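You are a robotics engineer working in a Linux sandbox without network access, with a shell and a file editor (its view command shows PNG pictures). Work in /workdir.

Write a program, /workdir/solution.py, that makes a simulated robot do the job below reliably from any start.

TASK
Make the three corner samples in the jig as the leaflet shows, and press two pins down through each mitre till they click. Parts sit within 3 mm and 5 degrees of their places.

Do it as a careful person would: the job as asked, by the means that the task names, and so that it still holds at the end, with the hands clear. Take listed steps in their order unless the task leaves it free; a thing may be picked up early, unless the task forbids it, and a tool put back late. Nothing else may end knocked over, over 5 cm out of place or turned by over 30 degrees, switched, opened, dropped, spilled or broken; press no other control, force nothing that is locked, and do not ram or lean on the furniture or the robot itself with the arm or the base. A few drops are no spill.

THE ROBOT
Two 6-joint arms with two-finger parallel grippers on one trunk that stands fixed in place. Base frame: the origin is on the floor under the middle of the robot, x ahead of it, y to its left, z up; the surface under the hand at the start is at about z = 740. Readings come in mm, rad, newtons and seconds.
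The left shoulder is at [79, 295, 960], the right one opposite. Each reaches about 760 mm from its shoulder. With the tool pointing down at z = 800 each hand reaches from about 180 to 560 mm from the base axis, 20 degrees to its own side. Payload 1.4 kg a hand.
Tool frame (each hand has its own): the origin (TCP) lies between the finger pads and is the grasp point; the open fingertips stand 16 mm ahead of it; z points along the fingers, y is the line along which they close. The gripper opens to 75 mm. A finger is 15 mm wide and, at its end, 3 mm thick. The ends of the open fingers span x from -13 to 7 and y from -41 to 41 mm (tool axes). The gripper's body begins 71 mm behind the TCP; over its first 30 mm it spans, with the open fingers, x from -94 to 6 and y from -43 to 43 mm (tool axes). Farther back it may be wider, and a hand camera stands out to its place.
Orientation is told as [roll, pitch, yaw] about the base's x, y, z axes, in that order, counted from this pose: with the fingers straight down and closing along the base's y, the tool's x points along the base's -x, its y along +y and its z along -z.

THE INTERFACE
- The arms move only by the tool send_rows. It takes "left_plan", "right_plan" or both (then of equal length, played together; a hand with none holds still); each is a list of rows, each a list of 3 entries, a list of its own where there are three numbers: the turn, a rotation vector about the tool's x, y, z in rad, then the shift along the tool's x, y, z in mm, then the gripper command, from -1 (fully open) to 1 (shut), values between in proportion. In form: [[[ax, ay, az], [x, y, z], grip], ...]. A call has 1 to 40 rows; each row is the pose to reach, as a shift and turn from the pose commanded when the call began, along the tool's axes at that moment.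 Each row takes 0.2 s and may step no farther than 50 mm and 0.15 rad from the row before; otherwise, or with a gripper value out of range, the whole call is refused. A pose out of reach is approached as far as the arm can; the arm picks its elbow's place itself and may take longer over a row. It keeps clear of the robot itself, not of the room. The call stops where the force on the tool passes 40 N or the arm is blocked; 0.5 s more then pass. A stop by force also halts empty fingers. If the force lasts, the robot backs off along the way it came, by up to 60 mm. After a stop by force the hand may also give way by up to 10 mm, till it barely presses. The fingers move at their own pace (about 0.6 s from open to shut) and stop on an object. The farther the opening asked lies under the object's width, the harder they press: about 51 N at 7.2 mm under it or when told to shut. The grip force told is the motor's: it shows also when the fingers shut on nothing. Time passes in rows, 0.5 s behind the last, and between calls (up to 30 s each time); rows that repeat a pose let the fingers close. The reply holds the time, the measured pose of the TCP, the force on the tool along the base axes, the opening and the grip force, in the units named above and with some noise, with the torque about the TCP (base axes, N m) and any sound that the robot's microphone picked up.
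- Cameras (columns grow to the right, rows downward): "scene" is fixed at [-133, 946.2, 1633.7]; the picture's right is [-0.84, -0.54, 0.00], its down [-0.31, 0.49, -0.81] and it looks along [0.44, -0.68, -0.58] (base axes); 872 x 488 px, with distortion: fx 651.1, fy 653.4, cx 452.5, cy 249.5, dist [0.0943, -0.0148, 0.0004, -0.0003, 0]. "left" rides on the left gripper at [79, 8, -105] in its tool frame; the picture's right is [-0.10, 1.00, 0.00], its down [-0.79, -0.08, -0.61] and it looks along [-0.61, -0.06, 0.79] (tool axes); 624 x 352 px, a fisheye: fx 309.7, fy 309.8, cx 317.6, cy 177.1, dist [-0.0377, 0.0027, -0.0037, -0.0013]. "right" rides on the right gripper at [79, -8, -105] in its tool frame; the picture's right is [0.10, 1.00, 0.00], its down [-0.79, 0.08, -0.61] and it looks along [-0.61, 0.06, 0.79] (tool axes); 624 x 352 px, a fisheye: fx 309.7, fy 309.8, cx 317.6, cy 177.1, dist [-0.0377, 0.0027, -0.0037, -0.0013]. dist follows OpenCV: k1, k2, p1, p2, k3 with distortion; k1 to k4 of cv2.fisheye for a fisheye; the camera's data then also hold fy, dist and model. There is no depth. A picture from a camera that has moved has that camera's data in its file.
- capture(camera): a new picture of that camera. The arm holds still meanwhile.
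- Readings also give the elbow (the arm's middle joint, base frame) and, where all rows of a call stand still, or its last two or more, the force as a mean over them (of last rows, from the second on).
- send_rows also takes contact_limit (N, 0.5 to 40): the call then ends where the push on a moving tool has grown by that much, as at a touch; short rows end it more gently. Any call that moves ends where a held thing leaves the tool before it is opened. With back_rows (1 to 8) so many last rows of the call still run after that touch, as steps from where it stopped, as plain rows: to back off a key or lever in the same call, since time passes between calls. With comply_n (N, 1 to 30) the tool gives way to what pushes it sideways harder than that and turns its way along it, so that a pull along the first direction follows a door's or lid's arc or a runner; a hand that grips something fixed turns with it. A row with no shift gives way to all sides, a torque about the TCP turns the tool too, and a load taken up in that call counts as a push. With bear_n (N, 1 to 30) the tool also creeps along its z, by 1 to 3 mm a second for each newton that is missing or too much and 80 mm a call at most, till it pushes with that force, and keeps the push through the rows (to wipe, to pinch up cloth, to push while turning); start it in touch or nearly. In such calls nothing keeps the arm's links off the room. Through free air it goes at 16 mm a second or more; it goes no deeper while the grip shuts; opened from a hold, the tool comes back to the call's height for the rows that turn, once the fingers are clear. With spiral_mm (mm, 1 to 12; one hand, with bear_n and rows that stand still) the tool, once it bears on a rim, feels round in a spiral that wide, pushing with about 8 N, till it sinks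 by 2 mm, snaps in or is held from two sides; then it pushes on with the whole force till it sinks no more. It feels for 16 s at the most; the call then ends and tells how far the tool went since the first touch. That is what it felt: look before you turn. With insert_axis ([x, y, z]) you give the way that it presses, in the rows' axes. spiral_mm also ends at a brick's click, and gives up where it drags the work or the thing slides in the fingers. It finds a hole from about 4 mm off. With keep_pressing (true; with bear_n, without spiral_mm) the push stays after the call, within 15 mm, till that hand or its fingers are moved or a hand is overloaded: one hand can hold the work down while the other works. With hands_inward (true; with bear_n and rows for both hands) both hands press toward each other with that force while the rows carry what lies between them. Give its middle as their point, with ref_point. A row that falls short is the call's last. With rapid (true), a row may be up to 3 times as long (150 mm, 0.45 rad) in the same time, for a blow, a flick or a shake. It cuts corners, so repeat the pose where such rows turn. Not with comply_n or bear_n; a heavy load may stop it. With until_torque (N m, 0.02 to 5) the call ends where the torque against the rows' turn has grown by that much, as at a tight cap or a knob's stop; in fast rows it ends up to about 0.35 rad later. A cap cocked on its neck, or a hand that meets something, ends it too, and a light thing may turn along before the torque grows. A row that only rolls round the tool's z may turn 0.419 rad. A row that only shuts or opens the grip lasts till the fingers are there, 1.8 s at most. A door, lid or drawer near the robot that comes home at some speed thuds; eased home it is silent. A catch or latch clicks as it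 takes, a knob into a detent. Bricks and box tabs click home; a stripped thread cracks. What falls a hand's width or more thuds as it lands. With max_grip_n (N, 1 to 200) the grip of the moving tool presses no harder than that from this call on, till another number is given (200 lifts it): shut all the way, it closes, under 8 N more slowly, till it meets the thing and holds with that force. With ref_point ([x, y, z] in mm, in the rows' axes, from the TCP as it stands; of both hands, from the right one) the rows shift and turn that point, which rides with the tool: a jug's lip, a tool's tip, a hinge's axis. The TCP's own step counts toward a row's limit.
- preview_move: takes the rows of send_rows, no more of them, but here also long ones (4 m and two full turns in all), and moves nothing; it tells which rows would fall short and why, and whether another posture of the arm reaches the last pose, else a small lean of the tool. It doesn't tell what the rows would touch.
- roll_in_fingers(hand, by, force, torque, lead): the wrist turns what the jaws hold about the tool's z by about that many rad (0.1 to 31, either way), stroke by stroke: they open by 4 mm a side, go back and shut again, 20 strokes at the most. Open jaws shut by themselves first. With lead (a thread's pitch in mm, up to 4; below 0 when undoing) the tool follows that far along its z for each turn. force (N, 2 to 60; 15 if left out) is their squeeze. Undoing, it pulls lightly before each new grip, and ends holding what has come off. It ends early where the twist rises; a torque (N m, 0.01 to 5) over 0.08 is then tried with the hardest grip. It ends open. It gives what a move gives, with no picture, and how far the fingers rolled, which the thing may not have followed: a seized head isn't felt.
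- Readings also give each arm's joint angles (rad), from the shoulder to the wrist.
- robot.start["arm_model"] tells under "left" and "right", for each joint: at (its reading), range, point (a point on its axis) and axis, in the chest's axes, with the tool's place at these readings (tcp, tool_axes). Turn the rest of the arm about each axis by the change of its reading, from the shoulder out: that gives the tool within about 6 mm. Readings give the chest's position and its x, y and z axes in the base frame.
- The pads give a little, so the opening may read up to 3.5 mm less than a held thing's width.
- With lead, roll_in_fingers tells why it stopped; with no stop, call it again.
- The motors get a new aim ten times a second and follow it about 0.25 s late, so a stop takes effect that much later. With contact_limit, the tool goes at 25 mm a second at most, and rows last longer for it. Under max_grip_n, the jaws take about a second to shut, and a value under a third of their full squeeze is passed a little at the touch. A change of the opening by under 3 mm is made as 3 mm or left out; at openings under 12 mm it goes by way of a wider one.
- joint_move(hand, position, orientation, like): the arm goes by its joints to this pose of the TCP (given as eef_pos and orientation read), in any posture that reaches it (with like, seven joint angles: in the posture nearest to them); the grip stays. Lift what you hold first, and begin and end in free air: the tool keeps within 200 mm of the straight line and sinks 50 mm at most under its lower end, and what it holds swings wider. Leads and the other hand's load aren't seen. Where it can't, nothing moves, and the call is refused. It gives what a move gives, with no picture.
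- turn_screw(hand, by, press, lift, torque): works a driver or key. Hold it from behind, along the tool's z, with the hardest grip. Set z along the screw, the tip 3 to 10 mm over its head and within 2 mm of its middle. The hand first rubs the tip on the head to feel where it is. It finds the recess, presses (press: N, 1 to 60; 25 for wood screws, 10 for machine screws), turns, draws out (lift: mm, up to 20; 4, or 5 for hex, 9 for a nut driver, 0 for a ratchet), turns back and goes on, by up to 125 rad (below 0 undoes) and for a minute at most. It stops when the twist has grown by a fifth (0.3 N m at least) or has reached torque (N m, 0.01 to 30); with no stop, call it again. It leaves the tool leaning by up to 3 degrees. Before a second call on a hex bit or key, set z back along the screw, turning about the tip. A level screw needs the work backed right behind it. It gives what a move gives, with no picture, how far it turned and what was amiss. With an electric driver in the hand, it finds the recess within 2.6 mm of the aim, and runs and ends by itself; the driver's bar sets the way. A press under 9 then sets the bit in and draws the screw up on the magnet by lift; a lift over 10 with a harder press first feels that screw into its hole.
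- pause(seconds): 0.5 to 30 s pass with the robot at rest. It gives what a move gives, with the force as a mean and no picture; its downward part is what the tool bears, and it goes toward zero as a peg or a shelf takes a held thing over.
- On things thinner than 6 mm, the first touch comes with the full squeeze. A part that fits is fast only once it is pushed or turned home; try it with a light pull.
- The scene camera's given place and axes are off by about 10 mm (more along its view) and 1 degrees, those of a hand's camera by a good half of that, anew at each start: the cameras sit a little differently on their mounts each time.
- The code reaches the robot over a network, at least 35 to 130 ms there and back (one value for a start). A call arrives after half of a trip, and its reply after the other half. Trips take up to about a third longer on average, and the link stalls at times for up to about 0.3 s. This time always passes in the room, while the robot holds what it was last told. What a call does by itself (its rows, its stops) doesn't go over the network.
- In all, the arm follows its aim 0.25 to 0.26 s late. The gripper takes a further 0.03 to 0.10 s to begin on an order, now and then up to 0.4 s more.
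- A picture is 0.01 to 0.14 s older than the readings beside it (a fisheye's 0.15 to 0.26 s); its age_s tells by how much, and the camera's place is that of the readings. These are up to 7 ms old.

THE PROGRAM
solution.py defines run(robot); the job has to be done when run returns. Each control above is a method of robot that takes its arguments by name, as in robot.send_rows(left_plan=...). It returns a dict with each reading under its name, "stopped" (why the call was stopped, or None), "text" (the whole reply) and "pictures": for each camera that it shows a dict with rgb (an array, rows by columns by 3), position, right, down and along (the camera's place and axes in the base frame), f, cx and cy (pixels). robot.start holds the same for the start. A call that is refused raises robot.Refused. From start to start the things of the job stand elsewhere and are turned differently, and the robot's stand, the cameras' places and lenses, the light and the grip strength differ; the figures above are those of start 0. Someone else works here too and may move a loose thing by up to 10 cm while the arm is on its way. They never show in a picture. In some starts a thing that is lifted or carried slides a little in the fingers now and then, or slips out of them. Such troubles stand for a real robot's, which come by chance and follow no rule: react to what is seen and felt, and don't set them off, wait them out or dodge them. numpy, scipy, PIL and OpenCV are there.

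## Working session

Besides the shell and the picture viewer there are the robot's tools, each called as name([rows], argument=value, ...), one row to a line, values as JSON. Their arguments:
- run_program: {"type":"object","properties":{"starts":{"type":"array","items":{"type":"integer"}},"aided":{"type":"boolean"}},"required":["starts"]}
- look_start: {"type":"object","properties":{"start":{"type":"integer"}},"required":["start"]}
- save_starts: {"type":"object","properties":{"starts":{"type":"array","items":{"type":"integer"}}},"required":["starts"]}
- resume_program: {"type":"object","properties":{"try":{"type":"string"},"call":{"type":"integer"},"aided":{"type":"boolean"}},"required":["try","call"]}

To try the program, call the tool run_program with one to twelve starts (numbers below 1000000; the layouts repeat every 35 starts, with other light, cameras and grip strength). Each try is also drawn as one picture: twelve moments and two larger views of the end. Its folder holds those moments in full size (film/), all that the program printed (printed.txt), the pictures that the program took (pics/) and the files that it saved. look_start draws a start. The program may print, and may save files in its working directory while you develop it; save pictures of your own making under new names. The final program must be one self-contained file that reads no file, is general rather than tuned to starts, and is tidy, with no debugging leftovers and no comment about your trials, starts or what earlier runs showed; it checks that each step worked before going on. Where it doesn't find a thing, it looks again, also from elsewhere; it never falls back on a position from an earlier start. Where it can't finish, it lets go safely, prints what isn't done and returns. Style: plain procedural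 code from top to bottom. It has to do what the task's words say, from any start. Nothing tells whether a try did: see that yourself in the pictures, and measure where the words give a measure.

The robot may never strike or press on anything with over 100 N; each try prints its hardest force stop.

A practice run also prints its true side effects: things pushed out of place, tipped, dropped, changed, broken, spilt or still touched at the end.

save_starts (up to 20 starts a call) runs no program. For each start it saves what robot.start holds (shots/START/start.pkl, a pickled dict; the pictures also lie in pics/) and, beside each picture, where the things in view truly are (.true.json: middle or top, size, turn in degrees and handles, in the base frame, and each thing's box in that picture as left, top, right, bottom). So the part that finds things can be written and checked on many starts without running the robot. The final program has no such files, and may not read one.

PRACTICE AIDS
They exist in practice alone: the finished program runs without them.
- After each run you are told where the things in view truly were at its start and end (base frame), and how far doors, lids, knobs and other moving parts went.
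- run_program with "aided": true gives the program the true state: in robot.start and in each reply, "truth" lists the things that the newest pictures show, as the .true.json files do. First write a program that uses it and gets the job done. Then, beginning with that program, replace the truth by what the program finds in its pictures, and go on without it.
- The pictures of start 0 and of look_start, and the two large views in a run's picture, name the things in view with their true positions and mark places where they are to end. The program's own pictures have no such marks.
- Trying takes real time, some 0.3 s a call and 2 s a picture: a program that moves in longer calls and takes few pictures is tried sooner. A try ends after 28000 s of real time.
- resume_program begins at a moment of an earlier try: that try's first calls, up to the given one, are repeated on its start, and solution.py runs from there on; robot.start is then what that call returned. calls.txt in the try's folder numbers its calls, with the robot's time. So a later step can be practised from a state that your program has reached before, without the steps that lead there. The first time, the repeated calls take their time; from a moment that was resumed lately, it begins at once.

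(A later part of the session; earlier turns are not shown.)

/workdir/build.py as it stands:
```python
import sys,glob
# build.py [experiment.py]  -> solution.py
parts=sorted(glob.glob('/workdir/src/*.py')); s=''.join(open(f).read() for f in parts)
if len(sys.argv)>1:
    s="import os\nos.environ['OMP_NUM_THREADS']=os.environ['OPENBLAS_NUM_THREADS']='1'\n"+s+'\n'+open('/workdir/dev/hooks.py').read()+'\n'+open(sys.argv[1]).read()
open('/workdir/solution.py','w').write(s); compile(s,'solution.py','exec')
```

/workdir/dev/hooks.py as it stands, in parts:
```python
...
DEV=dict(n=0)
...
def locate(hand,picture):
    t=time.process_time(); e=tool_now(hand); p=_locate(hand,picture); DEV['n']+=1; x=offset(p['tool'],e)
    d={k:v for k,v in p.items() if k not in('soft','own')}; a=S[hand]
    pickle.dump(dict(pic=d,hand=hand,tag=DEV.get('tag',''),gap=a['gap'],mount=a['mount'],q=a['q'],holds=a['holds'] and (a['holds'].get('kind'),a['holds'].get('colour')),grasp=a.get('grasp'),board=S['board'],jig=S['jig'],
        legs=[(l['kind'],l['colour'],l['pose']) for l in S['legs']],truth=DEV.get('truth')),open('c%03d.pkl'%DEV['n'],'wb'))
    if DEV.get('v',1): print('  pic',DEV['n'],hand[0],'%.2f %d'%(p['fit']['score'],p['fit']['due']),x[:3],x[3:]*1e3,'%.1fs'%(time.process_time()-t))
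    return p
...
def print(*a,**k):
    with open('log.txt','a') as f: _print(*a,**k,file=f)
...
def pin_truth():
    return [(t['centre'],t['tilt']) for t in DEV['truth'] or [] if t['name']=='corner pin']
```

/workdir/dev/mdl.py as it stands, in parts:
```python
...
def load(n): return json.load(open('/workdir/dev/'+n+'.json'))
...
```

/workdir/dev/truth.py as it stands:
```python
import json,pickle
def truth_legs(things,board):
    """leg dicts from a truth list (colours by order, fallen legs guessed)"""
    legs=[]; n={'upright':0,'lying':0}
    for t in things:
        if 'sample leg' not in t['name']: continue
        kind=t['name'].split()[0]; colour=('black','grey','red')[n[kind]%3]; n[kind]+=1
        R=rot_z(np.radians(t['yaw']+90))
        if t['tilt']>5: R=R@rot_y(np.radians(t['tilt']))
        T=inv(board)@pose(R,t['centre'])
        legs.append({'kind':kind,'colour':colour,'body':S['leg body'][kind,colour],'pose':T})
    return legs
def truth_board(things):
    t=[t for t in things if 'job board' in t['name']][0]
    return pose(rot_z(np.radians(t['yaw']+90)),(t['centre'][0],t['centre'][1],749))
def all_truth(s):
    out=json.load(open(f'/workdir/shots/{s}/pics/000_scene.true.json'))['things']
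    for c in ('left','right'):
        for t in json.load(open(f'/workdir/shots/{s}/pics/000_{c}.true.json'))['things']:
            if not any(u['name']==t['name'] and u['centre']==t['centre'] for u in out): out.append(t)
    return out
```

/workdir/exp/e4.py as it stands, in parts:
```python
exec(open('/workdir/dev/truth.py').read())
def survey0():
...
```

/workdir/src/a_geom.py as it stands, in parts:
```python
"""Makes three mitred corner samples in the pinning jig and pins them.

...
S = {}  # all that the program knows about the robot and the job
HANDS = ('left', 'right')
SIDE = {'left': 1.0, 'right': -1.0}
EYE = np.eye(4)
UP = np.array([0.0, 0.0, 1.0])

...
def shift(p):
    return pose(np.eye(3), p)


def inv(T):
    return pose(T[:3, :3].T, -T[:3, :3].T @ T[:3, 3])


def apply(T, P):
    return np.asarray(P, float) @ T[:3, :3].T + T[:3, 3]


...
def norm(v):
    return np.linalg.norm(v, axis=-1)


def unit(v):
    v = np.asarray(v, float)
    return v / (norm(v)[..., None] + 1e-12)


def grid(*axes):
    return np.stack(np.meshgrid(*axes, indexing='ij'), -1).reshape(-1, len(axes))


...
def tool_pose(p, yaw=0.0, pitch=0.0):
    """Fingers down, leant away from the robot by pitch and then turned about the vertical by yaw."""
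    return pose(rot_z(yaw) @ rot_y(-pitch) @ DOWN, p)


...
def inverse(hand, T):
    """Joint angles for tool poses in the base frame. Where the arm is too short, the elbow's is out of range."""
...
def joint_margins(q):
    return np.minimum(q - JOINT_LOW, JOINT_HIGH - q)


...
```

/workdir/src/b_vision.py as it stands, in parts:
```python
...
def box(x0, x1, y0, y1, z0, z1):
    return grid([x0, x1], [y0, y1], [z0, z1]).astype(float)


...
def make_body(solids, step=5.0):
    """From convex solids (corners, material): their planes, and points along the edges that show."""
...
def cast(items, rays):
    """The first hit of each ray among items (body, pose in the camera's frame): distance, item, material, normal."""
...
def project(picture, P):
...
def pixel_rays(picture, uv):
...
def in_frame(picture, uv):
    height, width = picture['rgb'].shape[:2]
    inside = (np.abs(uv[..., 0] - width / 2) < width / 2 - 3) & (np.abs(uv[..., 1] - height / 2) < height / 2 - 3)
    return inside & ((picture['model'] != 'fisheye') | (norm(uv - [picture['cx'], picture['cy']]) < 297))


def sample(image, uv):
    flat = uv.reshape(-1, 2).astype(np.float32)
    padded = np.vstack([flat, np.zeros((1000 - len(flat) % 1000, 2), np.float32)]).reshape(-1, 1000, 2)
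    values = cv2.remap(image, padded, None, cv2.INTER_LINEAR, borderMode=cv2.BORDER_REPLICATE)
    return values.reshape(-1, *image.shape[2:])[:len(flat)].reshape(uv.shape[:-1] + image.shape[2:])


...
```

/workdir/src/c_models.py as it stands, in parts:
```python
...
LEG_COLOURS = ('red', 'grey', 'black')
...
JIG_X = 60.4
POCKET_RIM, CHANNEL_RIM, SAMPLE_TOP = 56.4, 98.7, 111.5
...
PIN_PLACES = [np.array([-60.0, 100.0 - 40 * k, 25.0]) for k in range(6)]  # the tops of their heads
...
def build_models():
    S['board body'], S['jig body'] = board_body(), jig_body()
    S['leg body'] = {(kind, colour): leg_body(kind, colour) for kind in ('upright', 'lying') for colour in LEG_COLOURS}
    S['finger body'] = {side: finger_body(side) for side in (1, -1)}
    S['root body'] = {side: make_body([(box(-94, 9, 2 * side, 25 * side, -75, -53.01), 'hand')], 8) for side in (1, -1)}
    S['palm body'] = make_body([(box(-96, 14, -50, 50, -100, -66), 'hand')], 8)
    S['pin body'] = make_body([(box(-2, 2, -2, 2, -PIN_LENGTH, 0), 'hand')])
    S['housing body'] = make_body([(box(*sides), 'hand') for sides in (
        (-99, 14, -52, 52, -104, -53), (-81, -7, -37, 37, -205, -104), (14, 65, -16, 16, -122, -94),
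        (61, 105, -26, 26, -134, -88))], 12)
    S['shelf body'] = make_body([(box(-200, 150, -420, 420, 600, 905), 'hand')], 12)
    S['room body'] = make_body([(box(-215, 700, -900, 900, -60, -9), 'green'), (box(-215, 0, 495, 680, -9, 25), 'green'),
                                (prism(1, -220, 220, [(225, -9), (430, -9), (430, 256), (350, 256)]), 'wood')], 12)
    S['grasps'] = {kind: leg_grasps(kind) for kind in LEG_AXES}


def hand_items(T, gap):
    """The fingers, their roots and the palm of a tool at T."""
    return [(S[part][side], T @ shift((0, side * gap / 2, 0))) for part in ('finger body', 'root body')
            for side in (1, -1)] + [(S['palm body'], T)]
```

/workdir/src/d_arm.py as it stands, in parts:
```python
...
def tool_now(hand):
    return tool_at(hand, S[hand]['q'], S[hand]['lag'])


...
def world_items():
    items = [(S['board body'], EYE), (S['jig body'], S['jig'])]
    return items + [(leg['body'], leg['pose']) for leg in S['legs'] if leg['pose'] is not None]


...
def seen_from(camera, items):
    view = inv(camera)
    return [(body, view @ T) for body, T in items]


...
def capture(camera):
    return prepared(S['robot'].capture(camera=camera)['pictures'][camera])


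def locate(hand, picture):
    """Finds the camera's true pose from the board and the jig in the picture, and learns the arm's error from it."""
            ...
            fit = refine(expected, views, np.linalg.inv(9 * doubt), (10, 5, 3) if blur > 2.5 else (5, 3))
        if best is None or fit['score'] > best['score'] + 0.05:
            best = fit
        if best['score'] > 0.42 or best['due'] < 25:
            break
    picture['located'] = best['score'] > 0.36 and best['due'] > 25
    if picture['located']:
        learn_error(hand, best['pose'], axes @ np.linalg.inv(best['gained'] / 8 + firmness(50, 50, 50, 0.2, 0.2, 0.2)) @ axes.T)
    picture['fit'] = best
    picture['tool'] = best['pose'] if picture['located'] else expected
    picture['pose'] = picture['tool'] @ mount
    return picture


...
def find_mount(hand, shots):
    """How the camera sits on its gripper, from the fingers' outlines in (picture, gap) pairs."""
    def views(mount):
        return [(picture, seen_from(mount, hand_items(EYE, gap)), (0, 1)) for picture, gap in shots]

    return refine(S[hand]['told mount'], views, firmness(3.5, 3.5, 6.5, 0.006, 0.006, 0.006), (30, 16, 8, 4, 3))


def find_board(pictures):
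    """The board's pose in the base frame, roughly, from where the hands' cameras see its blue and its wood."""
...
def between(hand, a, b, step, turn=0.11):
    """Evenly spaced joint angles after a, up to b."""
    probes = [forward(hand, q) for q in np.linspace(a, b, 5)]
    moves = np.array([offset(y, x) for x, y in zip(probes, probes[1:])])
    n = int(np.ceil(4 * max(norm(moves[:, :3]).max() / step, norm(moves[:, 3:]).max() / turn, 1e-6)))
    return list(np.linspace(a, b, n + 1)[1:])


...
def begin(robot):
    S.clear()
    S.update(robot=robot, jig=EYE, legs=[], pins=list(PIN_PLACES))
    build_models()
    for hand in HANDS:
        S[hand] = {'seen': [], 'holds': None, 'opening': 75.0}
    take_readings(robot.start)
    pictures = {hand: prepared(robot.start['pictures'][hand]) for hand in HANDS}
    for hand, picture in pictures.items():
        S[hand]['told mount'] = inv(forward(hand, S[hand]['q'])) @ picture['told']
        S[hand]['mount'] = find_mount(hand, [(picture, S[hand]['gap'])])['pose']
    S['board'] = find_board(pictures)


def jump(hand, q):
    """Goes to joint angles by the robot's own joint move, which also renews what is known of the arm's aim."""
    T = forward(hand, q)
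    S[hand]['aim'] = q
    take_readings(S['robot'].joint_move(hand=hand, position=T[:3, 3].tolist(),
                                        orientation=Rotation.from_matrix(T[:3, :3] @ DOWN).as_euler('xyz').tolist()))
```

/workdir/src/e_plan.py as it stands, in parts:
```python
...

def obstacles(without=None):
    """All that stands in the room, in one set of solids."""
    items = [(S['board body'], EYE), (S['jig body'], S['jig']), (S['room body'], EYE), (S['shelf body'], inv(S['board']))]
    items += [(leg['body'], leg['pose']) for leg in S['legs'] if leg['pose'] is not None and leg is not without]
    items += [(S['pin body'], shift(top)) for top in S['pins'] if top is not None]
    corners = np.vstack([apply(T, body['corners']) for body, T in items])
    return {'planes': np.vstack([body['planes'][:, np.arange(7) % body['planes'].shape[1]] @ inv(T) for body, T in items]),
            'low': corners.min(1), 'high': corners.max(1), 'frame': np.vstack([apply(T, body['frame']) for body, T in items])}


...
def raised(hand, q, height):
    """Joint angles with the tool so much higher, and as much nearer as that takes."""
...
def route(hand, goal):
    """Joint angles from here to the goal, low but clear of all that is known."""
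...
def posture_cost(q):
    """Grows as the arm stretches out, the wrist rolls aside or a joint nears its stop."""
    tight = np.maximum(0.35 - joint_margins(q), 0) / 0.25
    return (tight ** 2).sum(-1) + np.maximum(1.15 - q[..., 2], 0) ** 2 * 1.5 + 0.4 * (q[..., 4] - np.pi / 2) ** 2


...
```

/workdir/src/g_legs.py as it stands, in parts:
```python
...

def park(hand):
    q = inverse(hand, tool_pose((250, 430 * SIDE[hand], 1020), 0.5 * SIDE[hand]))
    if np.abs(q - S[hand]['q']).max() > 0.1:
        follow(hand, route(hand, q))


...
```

View /workdir/v/a.png

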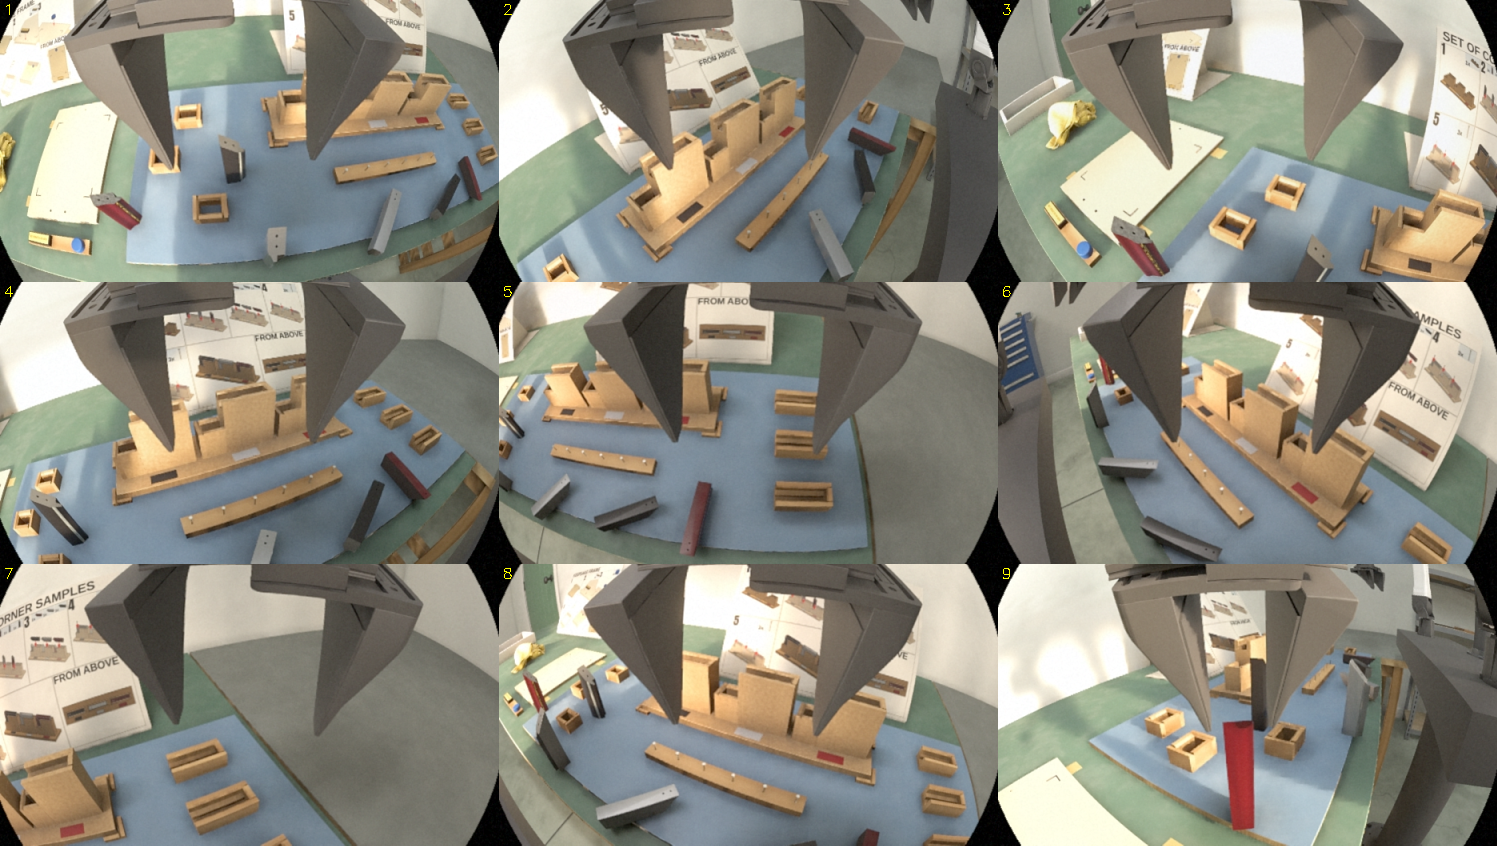

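```bash
cd /workdir && cat > t22.py <<'E'
import glob,sys,cv2,numpy as np
exec(''.join(open(f).read() for f in sorted(glob.glob('src/*.py')))); exec(open('dev/truth.py').read())
im=np.full((700,1200,3),255,np.uint8)
def px(p): return (int(600-p[1]*1.2),int(380-p[0]*1.2))
build_models()
for body in (S['board body'],S['jig body']):
    for lo,hi in zip(body['low'],body['high']): cv2.rectangle(im,px(lo),px(hi),(200,200,200),1)
for s in range(35):
    th=all_truth(s); B=truth_board(th); out=[]
    for t in th:
        p=apply(inv(B),t['centre'])
        if 'sample leg' in t['name']:
            up=t['name'].startswith('up'); odd=t['tilt']>0 or abs(p[2]-(50 if up else 15))>1
            cv2.circle(im,px(p),5,(0,0,255) if up else (255,0,0),-1 if odd else 1); cv2.putText(im,str(s),px(p+[0,-5,0]),0,0.35,(0,0,0))
            if odd: out.append((t['name'][0],p.round().tolist(),t['tilt']))
        elif t['name'] not in('corner sample job board','pinning jig','corner pin'):
            cv2.putText(im,t['name'][:4]+str(s),px(p),0,0.35,(0,130,0))
    print(s,B[:2,3],out)
cv2.imwrite('v/a.png',im)
E
python t22.py
```

```text
0 [480.  68.] []
1 [480. -82.] [('u', [202.0, 158.0, 35.0], 41)]
2 [430. -82.] [('u', [202.0, 125.0, 0.0], 90), ('l', [195.0, -367.0, 0.0], 90)]
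3 [ 530. -132.] []
4 [530.  68.] []
5 [430.  68.] []
6 [530.  18.] []
7 [480.  18.] []
8 [480.  68.] [('l', [104.0, -242.0, 9.0], 90)]
9 [480. -82.] [('u', [-176.0, 166.0, 41.0], 0)]
10 [480.  68.] []
11 [530. -32.] []
12 [580. -32.] []
13 [ 530. -182.] [('u', [-175.0, 350.0, 41.0], 0), ('l', [-192.0, -192.0, 0.0], 90)]
14 [580.  68.] []
15 [380. -32.] [('l', [217.0, -332.0, 6.0], 180)]
16 [530.  68.] []
17 [430. -32.] []
18 [530.  18.] []
19 [380. -82.] [('l', [-129.0, -390.0, 9.0], 90)]
20 [530. -32.] []
21 [ 480. -132.] [('u', [91.0, 487.0, 9.0], 80), ('l', [204.0, -328.0, 0.0], 90)]
22 [480. -82.] [('l', [-140.0, -174.0, 9.0], 90)]
23 [ 380. -132.] [('u', [-186.0, 259.0, 41.0], 0)]
24 [430. -32.] []
25 [380.  18.] [('u', [220.0, 339.0, 0.0], 90)]
26 [430.  18.] [('l', [-193.0, -216.0, 0.0], 90)]
27 [430. -32.] [('l', [194.0, -316.0, 6.0], 92)]
28 [380.  18.] []
29 [530.  68.] []
30 [ 430. -132.] []
31 [530. -82.] [('u', [222.0, 292.0, 0.0], 90), ('u', [-121.0, 502.0, 5.0], 87), ('l', [47.0, -339.0, 9.0], 90)]
32 [380.  18.] []
33 [480. -32.] []
34 [530. -32.] [('l', [55.0, -395.0, 9.0], 90)]
```

View /workdir/v/a.png

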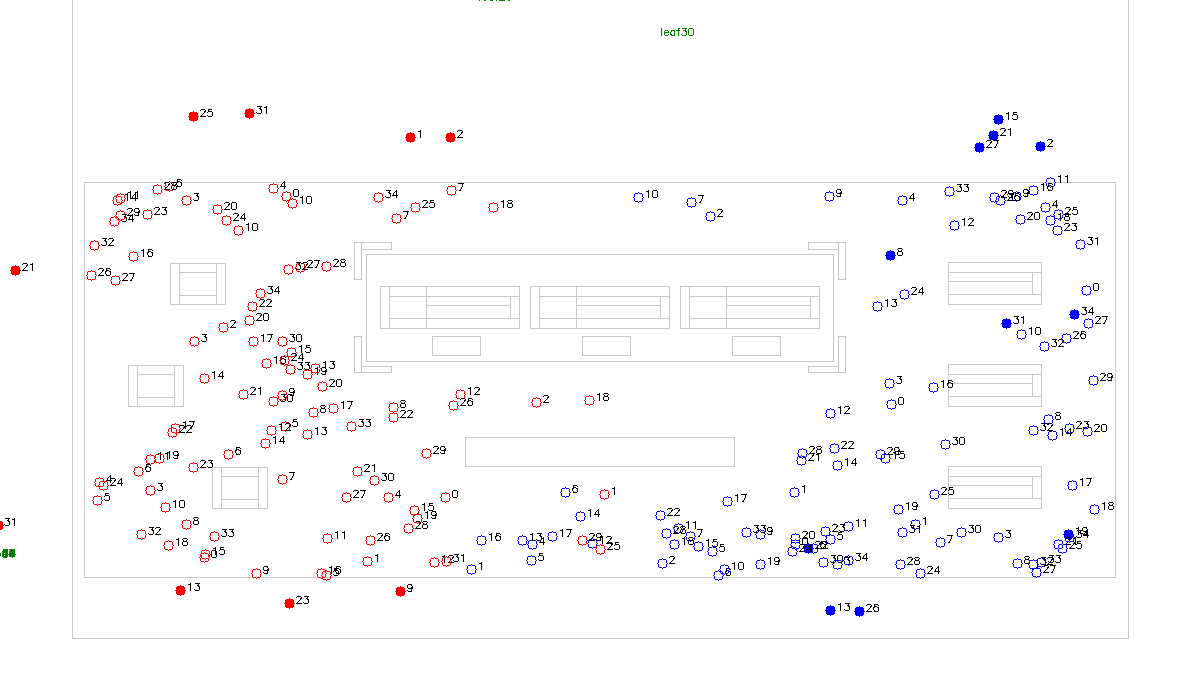

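```bash
cd /workdir && cat > src/f_find.py <<'E'


# ---------------------------------------------------------------- choosing views

TABLE_SPOTS = grid(np.arange(-200, 241, 40), np.arange(-460, 501, 40), [10])
JIG_BOX = np.array([[JIG_X - 18, -185, 0], [JIG_X + 18, 185, CHANNEL_RIM]])


def viewpoints(hand):
    """Postures high over the table from which the hand may look: joint angles, and the camera's poses."""
    turns = [tool_pose((0, 0, 0), *turn) for turn in grid(np.arange(-1.5, 1.6, 0.5), [-0.7, -0.35, 0, 0.35])]
    places = grid(np.arange(-330, 101, 60), np.arange(-40, 501, 90) * SIDE[hand], [170, 240, 310])
    tools = (np.array([shift(place) for place in places])[:, None] @ turns).reshape(-1, 4, 4)
    q, cameras = inverse(hand, S['board'] @ tools), tools @ S[hand]['mount']
    ahead = np.minimum((S['board'] @ tools)[:, 0, 3], (S['board'] @ cameras)[:, 0, 3])
    keep = (joint_margins(q).min(1) > 0.2) & (posture_cost(q) < 0.8) & (ahead > 190)
    return q[keep], cameras[keep]


def sight(hand, cameras, spots):
    """How well each camera pose shows each spot, from 0 to 1, and the ways from the spots to the cameras."""
    arm = S[hand]
    ways = cameras[:, None, :3, 3] - spots + 1e-6
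    uv = project(arm['lens'], -ways @ cameras[:, :3, :3])
    walls = (JIG_BOX[:, None, None] - spots) / ways
    hidden = np.maximum(walls.min(0).max(2), 0) < walls.max(0).min(2)
    return sample(arm['open view'], uv / 4) * ~hidden * np.minimum(260 / norm(ways), 1.3) ** 2 / 1.7, unit(ways)


def open_view(hand):
    """A small map of the picture: 1 where the open hand leaves the view free, fading to 0 at the borders."""
    arm = S[hand]
    uv = grid(np.arange(0, 352, 4.0), np.arange(0, 624, 4.0))[:, ::-1]
    own = cast(seen_from(arm['mount'], hand_items(EYE, 75)), pixel_rays(arm['lens'], uv))[1] >= 0
    free = (in_frame(arm['lens'], uv) & ~own).reshape(88, 156).astype(np.uint8)
    free[-1] = 0
    return np.minimum(cv2.distanceTransform(free, cv2.DIST_L2, 3) / 7, 1)


def look_for(spots, pictures, hands=HANDS):
    """Takes the picture that adds most to what the pictures so far show of the spots."""
    choices = []
    for hand in hands:
        q, cameras = viewpoints(hand)
        gain, ways = sight(hand, cameras, spots)
        for picture in pictures:
            had, way = sight(picture['hand'], picture['pose'][None], spots)
            gain *= 1 - np.sqrt(had) * (0.5 + 0.5 * np.exp(-(norm(ways - way) / 0.5) ** 2))
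        marks = sight(hand, cameras, grid([-100, 0], np.arange(-300, 301, 100), [10]))[0].sum(1)
        gain = gain.sum(1) * np.minimum(0.3 + marks / 3, 1) / (1 + 0.05 * norm(q - S[hand]['q']))
        choices.append((gain.max(), hand, q[gain.argmax()]))
    _, hand, q = max(choices)
    park(OTHER[hand])
    rise(hand)
    S[hand]['opening'] = 75.0
    follow(hand, route(hand, q))
    pictures.append(look(hand))
E
python - <<'E'
import re
def sub(f,a,b):
    s=open('/workdir/src/'+f).read(); assert s.count(a)==1,(f,a,s.count(a)); open('/workdir/src/'+f,'w').write(s.replace(a,b))
sub('a_geom.py',"SIDE = {'left': 1.0, 'right': -1.0}\n","SIDE = {'left': 1.0, 'right': -1.0}\nOTHER = {'left': 'right', 'right': 'left'}\n")
sub('d_arm.py',"    picture['fit'] = best\n","    picture['fit'], picture['hand'] = best, hand\n")
sub('d_arm.py',"""        S[hand]['mount'] = find_mount(hand, [(picture, S[hand]['gap'])])['pose']
""","""        S[hand]['mount'], S[hand]['lens'] = find_mount(hand, [(picture, S[hand]['gap'])])['pose'], picture
        S[hand]['open view'] = open_view(hand)
""")
sub('d_arm.py',"S.update(robot=robot, jig=EYE, legs=[], pins=list(PIN_PLACES))\n    build_models()\n","""S.update(robot=robot, jig=EYE, pins=list(PIN_PLACES))
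    build_models()
    S['legs'] = [{'kind': kind, 'colour': colour, 'body': S['leg body'][kind, colour], 'pose': None}
                 for kind in LEG_AXES for colour in LEG_COLOURS]
""")
sub('c_models.py',"    S['grasps'] =","    S['unseen body'] = make_body([(box(-215, 260, -470, 520, -9, 100), 'green')])\n    S['grasps'] =")
sub('e_plan.py',"    corners = np.vstack([apply(T, body['corners'])","    items += [(S['unseen body'], EYE)] * bool(missing_legs())\n    corners = np.vstack([apply(T, body['corners'])")
sub('e_plan.py',"def obstacles(without=None):","""def missing_legs():
    return [leg for leg in S['legs'] if leg['pose'] is None and all(S[hand]['holds'] is not leg for hand in HANDS)]


def obstacles(without=None):""")
sub('g_legs.py',"""def park(hand):
    q = inverse(hand, tool_pose((250, 430 * SIDE[hand], 1020), 0.5 * SIDE[hand]))
    if np.abs(q - S[hand]['q']).max() > 0.1:
        follow(hand, route(hand, q))
""","""def rise(hand):
    \"\"\"Takes the hand up over the highest leg, if one is missing and might stand anywhere.\"\"\"
    low = 150 - tool_now(hand)[2, 3]
    if low > 15 and missing_legs():
        follow(hand, between(hand, S[hand]['q'], raised(hand, S[hand]['q'], low), 20))


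def parked(hand):
    return inverse(hand, tool_pose((250, 430 * SIDE[hand], 1020), 0.5 * SIDE[hand]))


def park(hand):
    if np.abs(parked(hand) - S[hand]['q']).max() > 0.1:
        rise(hand)
        follow(hand, route(hand, parked(hand)))
""")
E
cat > dev/sub.py <<'E'
def sub(f,a,b):
    f=f if '/' in f else 'src/'+f
    s=open('/workdir/'+f).read(); assert s.count(a)==1,(f,a,s.count(a)); open('/workdir/'+f,'w').write(s.replace(a,b))
E
cat > dev/off.py <<'E'
import os
os.environ['OMP_NUM_THREADS']=os.environ['OPENBLAS_NUM_THREADS']='1'
import glob,sys,time,pickle,json
exec(compile(''.join(open(f).read() for f in sorted(glob.glob('/workdir/src/*.py'))),'src','exec')); exec(open('/workdir/dev/truth.py').read())
np.set_printoptions(precision=2,suppress=True,linewidth=200); cv2.setNumThreads(1)
class Fake:
    def __init__(s,n): s.start=pickle.load(open(f'/workdir/shots/{n}/start.pkl','rb'))
E
cat > t23.py <<'E'
exec(open('dev/off.py').read())
def follow(hand,path,extra=0):
    S[hand]['q']=S[hand]['aim']=path[-1]
def look(hand):
    T=tool_now(hand); print(hand,T[:3,3],T[:3,2],T[:3,0]); return dict(hand=hand,pose=T@S[hand]['mount'])
ims=[]
for s in map(int,sys.argv[1:]):
    begin(Fake(s)); print(S['board'][:3,3]); pics=[]
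    for h in HANDS: S[h]['q']=parked(h); print(len(viewpoints(h)[0]))
    t=time.time()
    for h in HANDS:
        for k in range(5): look_for(TABLE_SPOTS[TABLE_SPOTS[:,1]*SIDE[h]>-70],pics,[h])
    print(time.time()-t)
    Q=np.array([sight(p['hand'],p['pose'][None],TABLE_SPOTS)[0][0] for p in pics])
    print((Q>0.1).sum(0).reshape(12,25)[::-1,::-1]); print((Q.sum(0)*10).astype(int).reshape(12,25)[::-1,::-1])
E
python t23.py 12 15
```

```text
[580. -34. 749.]
599
653
left [-210.  230.  170.] [ 0.34 -0.   -0.94] [-0.94  0.   -0.34]
left [-30. 320. 170.] [ 0.3  -0.16 -0.94] [-0.82  0.45 -0.34]
left [-90. 410. 170.] [ 0.3  -0.16 -0.94] [-0.82  0.45 -0.34]
left [-150.  140.  170.] [ 0.3   0.16 -0.94] [-0.82 -0.45 -0.34]
left [-90. 140. 170.] [-0.02 -0.34 -0.94] [-0.07 -0.94  0.34]
right [-150. -320.  170.] [ 0.  0. -1.] [-1.  0.  0.]
right [ -90. -410.  170.] [ 0.3   0.16 -0.94] [-0.82 -0.45 -0.34]
right [ -90. -230.  170.] [ 0.  0. -1.] [-0.54  0.84  0.  ]
right [ -30. -320.  170.] [ 0.19  0.29 -0.94] [-0.51 -0.79 -0.34]
right [-210. -230.  170.] [ 0.34  0.   -0.94] [-0.94 -0.   -0.34]
0.5731368064880371
[[2 2 1 2 2 3 5 4 4 3 3 3 2 1 2 2 2 3 4 4 3 1 1 1 1]
 [2 2 2 2 3 3 5 4 4 3 3 2 2 3 2 2 2 3 5 5 4 3 2 2 1]
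 [2 2 1 2 3 4 4 4 4 3 1 1 1 1 0 1 1 3 4 5 4 3 2 2 2]
 [3 2 2 3 3 4 4 4 3 0 0 0 0 0 0 0 1 3 5 4 4 3 4 2 2]
 [3 3 2 2 3 4 4 4 0 0 0 0 0 0 0 0 0 0 5 4 4 4 4 2 3]
 [2 3 3 2 2 4 4 4 6 6 5 6 8 9 8 5 6 5 4 4 5 4 3 3 3]
 [3 3 2 2 2 5 6 5 5 7 6 8 8 7 7 7 7 6 5 5 5 3 4 3 3]
 [3 3 3 3 3 4 6 6 6 7 8 8 8 7 7 6 7 7 5 6 5 4 4 3 4]
 [2 2 3 3 3 4 5 6 6 6 8 9 8 8 8 7 6 7 6 5 5 4 4 3 2]
 [2 2 2 2 3 4 4 5 6 7 8 9 7 7 7 7 6 6 5 5 4 4 2 2 2]
 [2 2 2 2 2 3 3 3 4 6 7 7 7 7 7 6 5 4 5 5 4 3 3 3 3]
 [2 2 2 2 2 2 3 2 3 4 4 6 5 6 6 5 4 4 4 5 3 3 3 3 3]]
[[ 4  5  4  4  4  5  7  7  7  5  5  5  3  3  3  3  3  4  6  6  5  4  3  3  2]
 [ 5  5  4  4  5  4  8  7  7  6  5  3  3  4  4  4  4  5  7  8  7  6  4  4  3]
 [ 6  5  5  4  6  6  8  7  7  5  2  2  2  2  0  2  3  4  7  9  8  8  6  6  5]
 [ 7  7  5  6  8  9  8  8  5  0  0  0  0  0  0  0  2  5 10 10 10  9 10  6  6]
 [ 8  9  8  8 10 11 11  9  0  0  0  0  0  0  0  0  0  0 11 11 12 14 12  7  7]
 [ 6  7  9 10 10 12 13 11 12 13 13 14 15 14 15 13 13 12 13 14 17 16 11  9  9]
 [ 8  8  8  7  9 15 16 14 13 15 16 17 16 13 13 16 16 15 15 20 20 13 13 10 10]
 [ 5  8  9 10  8 13 20 20 20 19 18 19 16 14 14 13 17 19 18 22 21 15 15 11 12]
 [ 4  4  7 11 11 14 17 21 21 22 22 22 18 17 17 15 15 22 22 24 19 18 15  9  7]
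 [ 4  5  5  7 13 16 17 19 23 24 23 21 15 14 15 15 17 18 24 25 19 16  9  8  7]
 [ 4  5  6  7  9 14 15 15 15 18 18 18 14 14 15 16 17 17 21 24 20 14 13 11  9]
 [ 3  5  6  6  7  8 11  8 12 13 13 14 11 13 14 14 15 16 16 18 10  8  8  8  7]]
[380.   0. 749.]
619
619
left [-30. 320. 170.] [ 0.  0. -1.] [-0.88  0.48  0.  ]
left [-90. 230. 170.] [ 0.  0. -1.] [-0.88 -0.48  0.  ]
left [ 90. 320. 170.] [ 0.  0. -1.] [-0.54  0.84  0.  ]
left [-90. 410. 170.] [ 0.3  -0.16 -0.94] [-0.82  0.45 -0.34]
left [ 30.  50. 170.] [-0.19 -0.29 -0.94] [-0.51 -0.79  0.34]
right [  30. -320.  170.] [ 0.  0. -1.] [-0.88 -0.48  0.  ]
right [ -90. -410.  170.] [ 0.3   0.16 -0.94] [-0.82 -0.45 -0.34]
right [ -90. -230.  170.] [ 0.  0. -1.] [-0.88  0.48  0.  ]
right [  90. -320.  170.] [ 0.02  0.34 -0.94] [-0.07 -0.94 -0.34]
right [  90. -410.  170.] [ 0.19  0.29 -0.94] [-0.51 -0.79 -0.34]
0.6201930046081543
[[2 3 3 2 2 3 2 3 3 3 4 4 5 5 3 4 5 5 5 4 3 1 1 2 2]
 [2 3 3 2 3 3 4 3 4 5 4 4 3 4 3 4 4 5 5 5 4 2 2 2 3]
 [2 3 3 3 3 4 4 4 4 5 3 2 3 2 2 3 5 5 5 5 5 3 2 2 2]
 [2 2 3 4 3 4 4 4 4 3 3 2 1 2 2 2 2 5 4 5 5 4 3 2 2]
 [2 2 3 3 4 4 4 4 1 1 1 1 1 1 1 1 1 1 4 5 5 4 4 2 2]
 [2 2 2 3 4 4 4 3 3 3 3 4 4 5 5 3 3 3 4 5 5 4 4 2 1]
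 [1 2 2 2 3 4 4 4 4 6 7 9 8 8 9 5 5 5 4 5 5 4 1 1 1]
 [1 2 2 2 2 4 4 4 6 6 7 7 9 9 6 6 5 6 5 5 5 2 1 1 1]
 [1 1 2 2 3 5 5 5 5 6 7 8 8 7 7 7 6 6 5 4 4 4 2 1 1]
 [1 1 2 2 3 4 5 5 5 4 5 7 7 6 6 7 6 6 4 4 4 3 1 1 1]
 [1 2 2 2 2 3 4 4 4 4 5 5 5 5 7 7 5 4 3 2 3 1 1 1 1]
 [1 1 1 2 2 1 2 2 4 4 4 4 5 6 4 4 3 2 2 2 1 1 1 1 1]]
[[ 4  8  6  5  6  6  4  5  7  7  7  7  8  8  8  7  8 10 10 11  7  2  3  6  7]
 [ 5  6  9  6  7  5  8  8  9  9  7  6  6  8  7  7  8 10 12 13 11  5  5  7  6]
 [ 5  6  7  9  9 10 11  9 11 10  5  3  4  7  7  7 10 12 13 15 14  7  8  8  5]
 [ 6  6  6 11 10 13 13 12 12  8  6  4  1  6  6  6  7 10 12 16 16 11 12  6  7]
 [ 7  7  8 10 13 15 14 11  2  1  1  1  1  1  2  2  2  3 11 17 18 16 14  7  8]
 [ 8  9  9 11 16 17 16 12  6  9 10 12 13 13 13  9  8  8 14 20 21 17 12  6  4]
 [ 6  8 10 10 14 19 18 15 12 13 16 18 19 19 15 13 13 12 17 20 22 15  5  5  5]
 [ 3  6  7 10 12 20 19 18 18 18 18 19 20 18 13 13 15 18 20 21 19  9  5  6  4]
 [ 2  3  5 10 11 20 21 22 21 20 19 17 16 11 11 14 17 18 20 17 17 12  9  3  3]
 [ 3  4  5  6 12 14 21 21 17 14 14 13 10  9 10 11 12 14 15 16 16 12  4  3  3]
 [ 3  4  5  6  7 12 11 14 13 13 12 11  8  8  9 10 11 10  9  9 11  6  4  3  3]
 [ 3  3  4  5  5  2  7  7 11 11 11  8  7  7  7  7  7  7  6  6  2  2  4  3  3]]
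```

```bash
cd /workdir && python - <<'E'
exec(open('dev/sub.py').read())
sub('f_find.py',"def sight(hand, cameras, spots):","def sight(hand, cameras, spots, near):")
sub('f_find.py',"np.minimum(260 / norm(ways), 1.3) ** 2 / 1.7","np.minimum(near / norm(ways), 1) ** 2")
sub('f_find.py',"def look_for(spots, pictures, hands=HANDS):","def look_for(spots, near, pictures, hands=HANDS):")
sub('f_find.py',"        gain, ways = sight(hand, cameras, spots)\n","        gain, ways = sight(hand, cameras, spots, near)\n        gain /= np.sqrt(gain.mean(0) + 0.02)\n")
sub('f_find.py',"picture['pose'][None], spots)","picture['pose'][None], spots, near)")
sub('f_find.py',"gain *= 1 - np.sqrt(had) * (0.5 + 0.5 *","gain *= 1 - had * (0.55 + 0.45 *")
sub('f_find.py',"[10]))[0].sum(1)","[10]), 330)[0].sum(1)")
sub('f_find.py',"marks / 3","marks / 4")
E
sed -i 's/>-70\],pics/>-70],350,pics/; s/TABLE_SPOTS)\[0\]\[0\]/TABLE_SPOTS,350)[0][0]/; s/; print((Q.sum.*//' t23.py; python t23.py 12 15 13
```

```text
[580. -34. 749.]
599
653
left [-90. 320. 170.] [ 0.3  -0.16 -0.94] [-0.82  0.45 -0.34]
left [-150.  140.  170.] [ 0.3   0.16 -0.94] [-0.82 -0.45 -0.34]
left [-90. 140. 170.] [-0.05 -0.64 -0.76] [-0.05 -0.76  0.64]
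left [-90. 410. 170.] [ 0.19 -0.29 -0.94] [-0.51  0.79 -0.34]
left [-210.  320.  170.] [ 0.34  0.   -0.94] [-0.94  0.   -0.34]
right [ -90. -410.  170.] [ 0.19  0.29 -0.94] [-0.51 -0.79 -0.34]
right [ -90. -230.  170.] [-0.05  0.64 -0.76] [-0.05  0.76  0.64]
right [-150. -320.  170.] [ 0.19 -0.29 -0.94] [-0.51  0.79 -0.34]
right [ -30. -320.  170.] [ 0.19  0.29 -0.94] [-0.51 -0.79 -0.34]
right [ -30. -140.  170.] [-0.05  0.64 -0.76] [-0.05  0.76  0.64]
0.573613166809082
[[4 5 6 6 6 6 6 5 5 5 7 6 6 6 6 6 4 5 5 4 5 5 5 3 2]
 [2 3 5 5 5 5 5 4 4 5 5 5 5 5 5 5 5 4 3 3 4 4 3 4 3]
 [2 2 4 4 4 3 3 3 4 3 3 3 3 3 3 5 5 5 4 3 4 3 4 4 3]
 [2 2 3 4 4 4 3 4 2 1 0 0 0 0 0 0 2 4 4 4 3 4 5 5 2]
 [3 2 3 4 4 4 4 4 0 0 0 0 0 0 0 0 0 0 4 4 5 5 5 3 2]
 [4 2 2 3 4 4 4 4 3 4 5 6 8 9 9 9 7 7 7 6 5 5 3 2 3]
 [3 4 3 3 3 4 4 5 3 4 4 6 6 8 7 7 7 7 6 6 6 5 3 3 3]
 [2 2 4 4 4 4 4 5 5 5 5 5 5 6 7 6 6 6 7 6 5 4 3 3 2]
 [2 2 3 3 4 4 4 5 4 5 5 5 6 6 7 5 5 5 5 6 5 4 3 2 2]
 [2 2 2 3 3 3 5 6 6 6 6 6 6 6 6 6 5 4 4 4 4 4 3 2 2]
 [2 2 2 4 4 4 4 5 5 4 6 6 7 7 7 6 5 4 4 4 3 4 3 2 2]
 [3 3 3 3 4 4 4 4 5 6 6 6 7 7 6 6 6 6 5 3 2 2 1 1 1]]
[380.   0. 749.]
619
619
left [-30. 320. 170.] [ 0.  0. -1.] [-0.88  0.48  0.  ]
left [ 90. 140. 170.] [-0.05 -0.64 -0.76] [-0.05 -0.76  0.64]
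left [-90. 230. 170.] [ 0.  0. -1.] [-0.88 -0.48  0.  ]
left [ 30. 500. 170.] [ 0.19 -0.29 -0.94] [-0.51  0.79 -0.34]
left [ 90. 230. 170.] [ 0.02 -0.34 -0.94] [-0.07  0.94 -0.34]
right [  30. -410.  170.] [ 0.19  0.29 -0.94] [-0.51 -0.79 -0.34]
right [ -90. -230.  170.] [ 0.  0. -1.] [-0.88  0.48  0.  ]
right [  90. -140.  170.] [-0.05  0.64 -0.76] [-0.05  0.76  0.64]
right [ -90. -500.  170.] [ 0.3   0.16 -0.94] [-0.82 -0.45 -0.34]
right [  90. -320.  170.] [ 0.02  0.34 -0.94] [-0.07 -0.94 -0.34]
0.5283763408660889
[[3 3 3 1 3 3 4 5 5 7 7 8 8 6 6 5 5 5 5 4 3 3 3 3 2]
 [3 3 3 2 2 4 5 5 5 6 7 8 6 7 7 4 3 4 4 5 4 3 3 3 2]
 [2 3 3 3 3 4 5 5 5 6 5 6 6 6 5 4 4 4 5 5 5 4 4 3 3]
 [2 3 3 3 3 4 5 5 5 4 4 4 4 4 5 4 4 4 6 5 5 4 4 4 3]
 [2 2 3 3 4 4 5 6 4 3 3 3 4 4 3 3 3 4 5 5 5 4 5 5 3]
 [3 3 3 4 4 4 4 5 3 2 3 3 3 3 4 4 2 2 5 4 5 4 4 2 2]
 [2 3 3 3 5 5 5 6 5 5 6 7 8 8 7 6 5 6 6 6 5 5 4 3 3]
 [2 3 3 3 5 5 5 6 6 7 7 7 8 7 5 5 6 6 6 6 6 4 3 4 4]
 [1 3 3 3 5 5 5 5 6 6 6 7 9 9 6 7 6 6 5 5 5 5 3 2 2]
 [1 1 2 3 3 3 5 6 6 6 6 6 7 7 7 6 6 7 7 5 5 4 2 2 1]
 [1 1 2 3 2 4 4 6 6 6 6 6 7 8 7 7 6 6 6 6 6 5 3 1 1]
 [1 1 1 2 3 3 3 4 5 6 6 6 8 8 7 7 6 5 5 5 5 4 3 1 1]]
[ 520. -178.  749.]
452
575
left [ 30. 410. 170.] [ 0.19 -0.29 -0.94] [-0.51  0.79 -0.34]
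left [-210.  230.  170.] [ 0.34 -0.   -0.94] [-0.94  0.   -0.34]
left [-30. 230. 240.] [-0.05 -0.64 -0.76] [-0.05 -0.76  0.64]
left [-30. 500. 170.] [ 0.02 -0.34 -0.94] [-0.07  0.94 -0.34]
left [ 30. 320. 170.] [ 0.19 -0.29 -0.94] [-0.51  0.79 -0.34]
right [ -90. -320.  170.] [ 0.3   0.16 -0.94] [-0.82 -0.45 -0.34]
right [  30. -140.  170.] [ 0.19 -0.29 -0.94] [-0.51  0.79 -0.34]
right [-150. -140.  170.] [ 0.3  -0.16 -0.94] [-0.82  0.45 -0.34]
right [ -30. -230.  170.] [ 0.  0. -1.] [-0.07 -1.    0.  ]
right [ -30. -320.  170.] [-0.02 -0.34 -0.94] [-0.07 -0.94  0.34]
0.47562074661254883
[[2 3 3 3 4 3 4 5 3 3 3 3 5 6 6 6 5 6 6 6 5 4 4 5 5]
 [2 2 3 3 4 4 5 4 4 3 3 3 4 4 5 5 5 5 5 6 4 4 5 5 5]
 [3 2 2 3 4 4 4 4 4 3 3 3 4 4 4 4 5 5 4 5 4 5 5 5 4]
 [3 3 3 3 4 4 3 3 4 3 4 3 1 1 0 0 1 2 3 4 6 5 5 5 3]
 [3 3 3 3 4 4 4 4 1 0 0 0 0 0 0 0 0 0 3 5 5 5 5 3 2]
 [3 3 3 3 4 6 6 6 6 6 4 5 6 6 5 4 5 7 6 6 5 5 3 3 1]
 [3 3 3 4 4 6 6 6 6 7 6 7 7 7 5 5 5 7 6 6 5 4 4 4 3]
 [3 3 3 4 5 5 6 6 6 7 7 8 8 7 7 6 6 7 6 6 5 5 4 4 2]
 [3 3 3 3 5 5 6 6 6 6 7 8 8 7 7 7 7 8 7 7 5 4 3 3 2]
 [3 3 3 3 4 3 4 5 6 6 6 7 7 6 6 6 7 7 6 7 5 4 3 3 2]
 [3 3 3 3 4 4 4 5 5 5 5 5 5 4 5 6 6 7 5 6 6 5 4 4 3]
 [2 2 3 3 3 4 5 5 5 5 5 5 5 4 5 5 5 4 4 5 6 5 5 5 5]]
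```

```bash
cd /workdir && python - <<'E'
exec(open('dev/sub.py').read())
sub('d_arm.py',"    S['board'] = find_board(pictures)\n","    S['board'] = find_board(pictures)\n    for hand, picture in pictures.items():\n        locate(hand, picture)\n")
sub('dev/hooks.py',"board=S['board'],jig=S['jig'],","board=S['board'],jig=S['jig'],")
E
cat > exp/e9.py <<'E'
exec(open('/workdir/dev/truth.py').read())
def run(robot):
    DEV['tag']='start'; begin(robot); pics=[]; DEV['tag']='survey'; th=list(robot.start['truth'])
    for h in HANDS: jump(h,parked(h))
    pickle.dump(robot.capture(camera='scene'),open('scene.pkl','wb'))
    for h in HANDS:
        for k in range(5):
            look_for(TABLE_SPOTS[TABLE_SPOTS[:,1]*SIDE[h]>-70],350,pics,[h])
            th+=[t for t in DEV['truth'] if not any(u['name']==t['name'] and norm(np.subtract(u['centre'],t['centre']))<5 for u in th)]
    B=truth_board(th); pickle.dump(th,open('truth.pkl','wb'))
    odd=[t for t in th if 'sample leg' in t['name']]
    odd.sort(key=lambda t:-(t['tilt']>0)*1000-t['centre'][0])
    for t in sorted(odd[:3],key=lambda t:t['centre'][1]):
        DEV['tag']='close'; p=apply(inv(B),t['centre'])
        for k in range(2): look_for(p+grid([-30,30],[-30,30],[0]),170,pics)
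    print('t',S['reply']['clock'])
E
python build.py exp/e9.py
```

```text
(no output)
```

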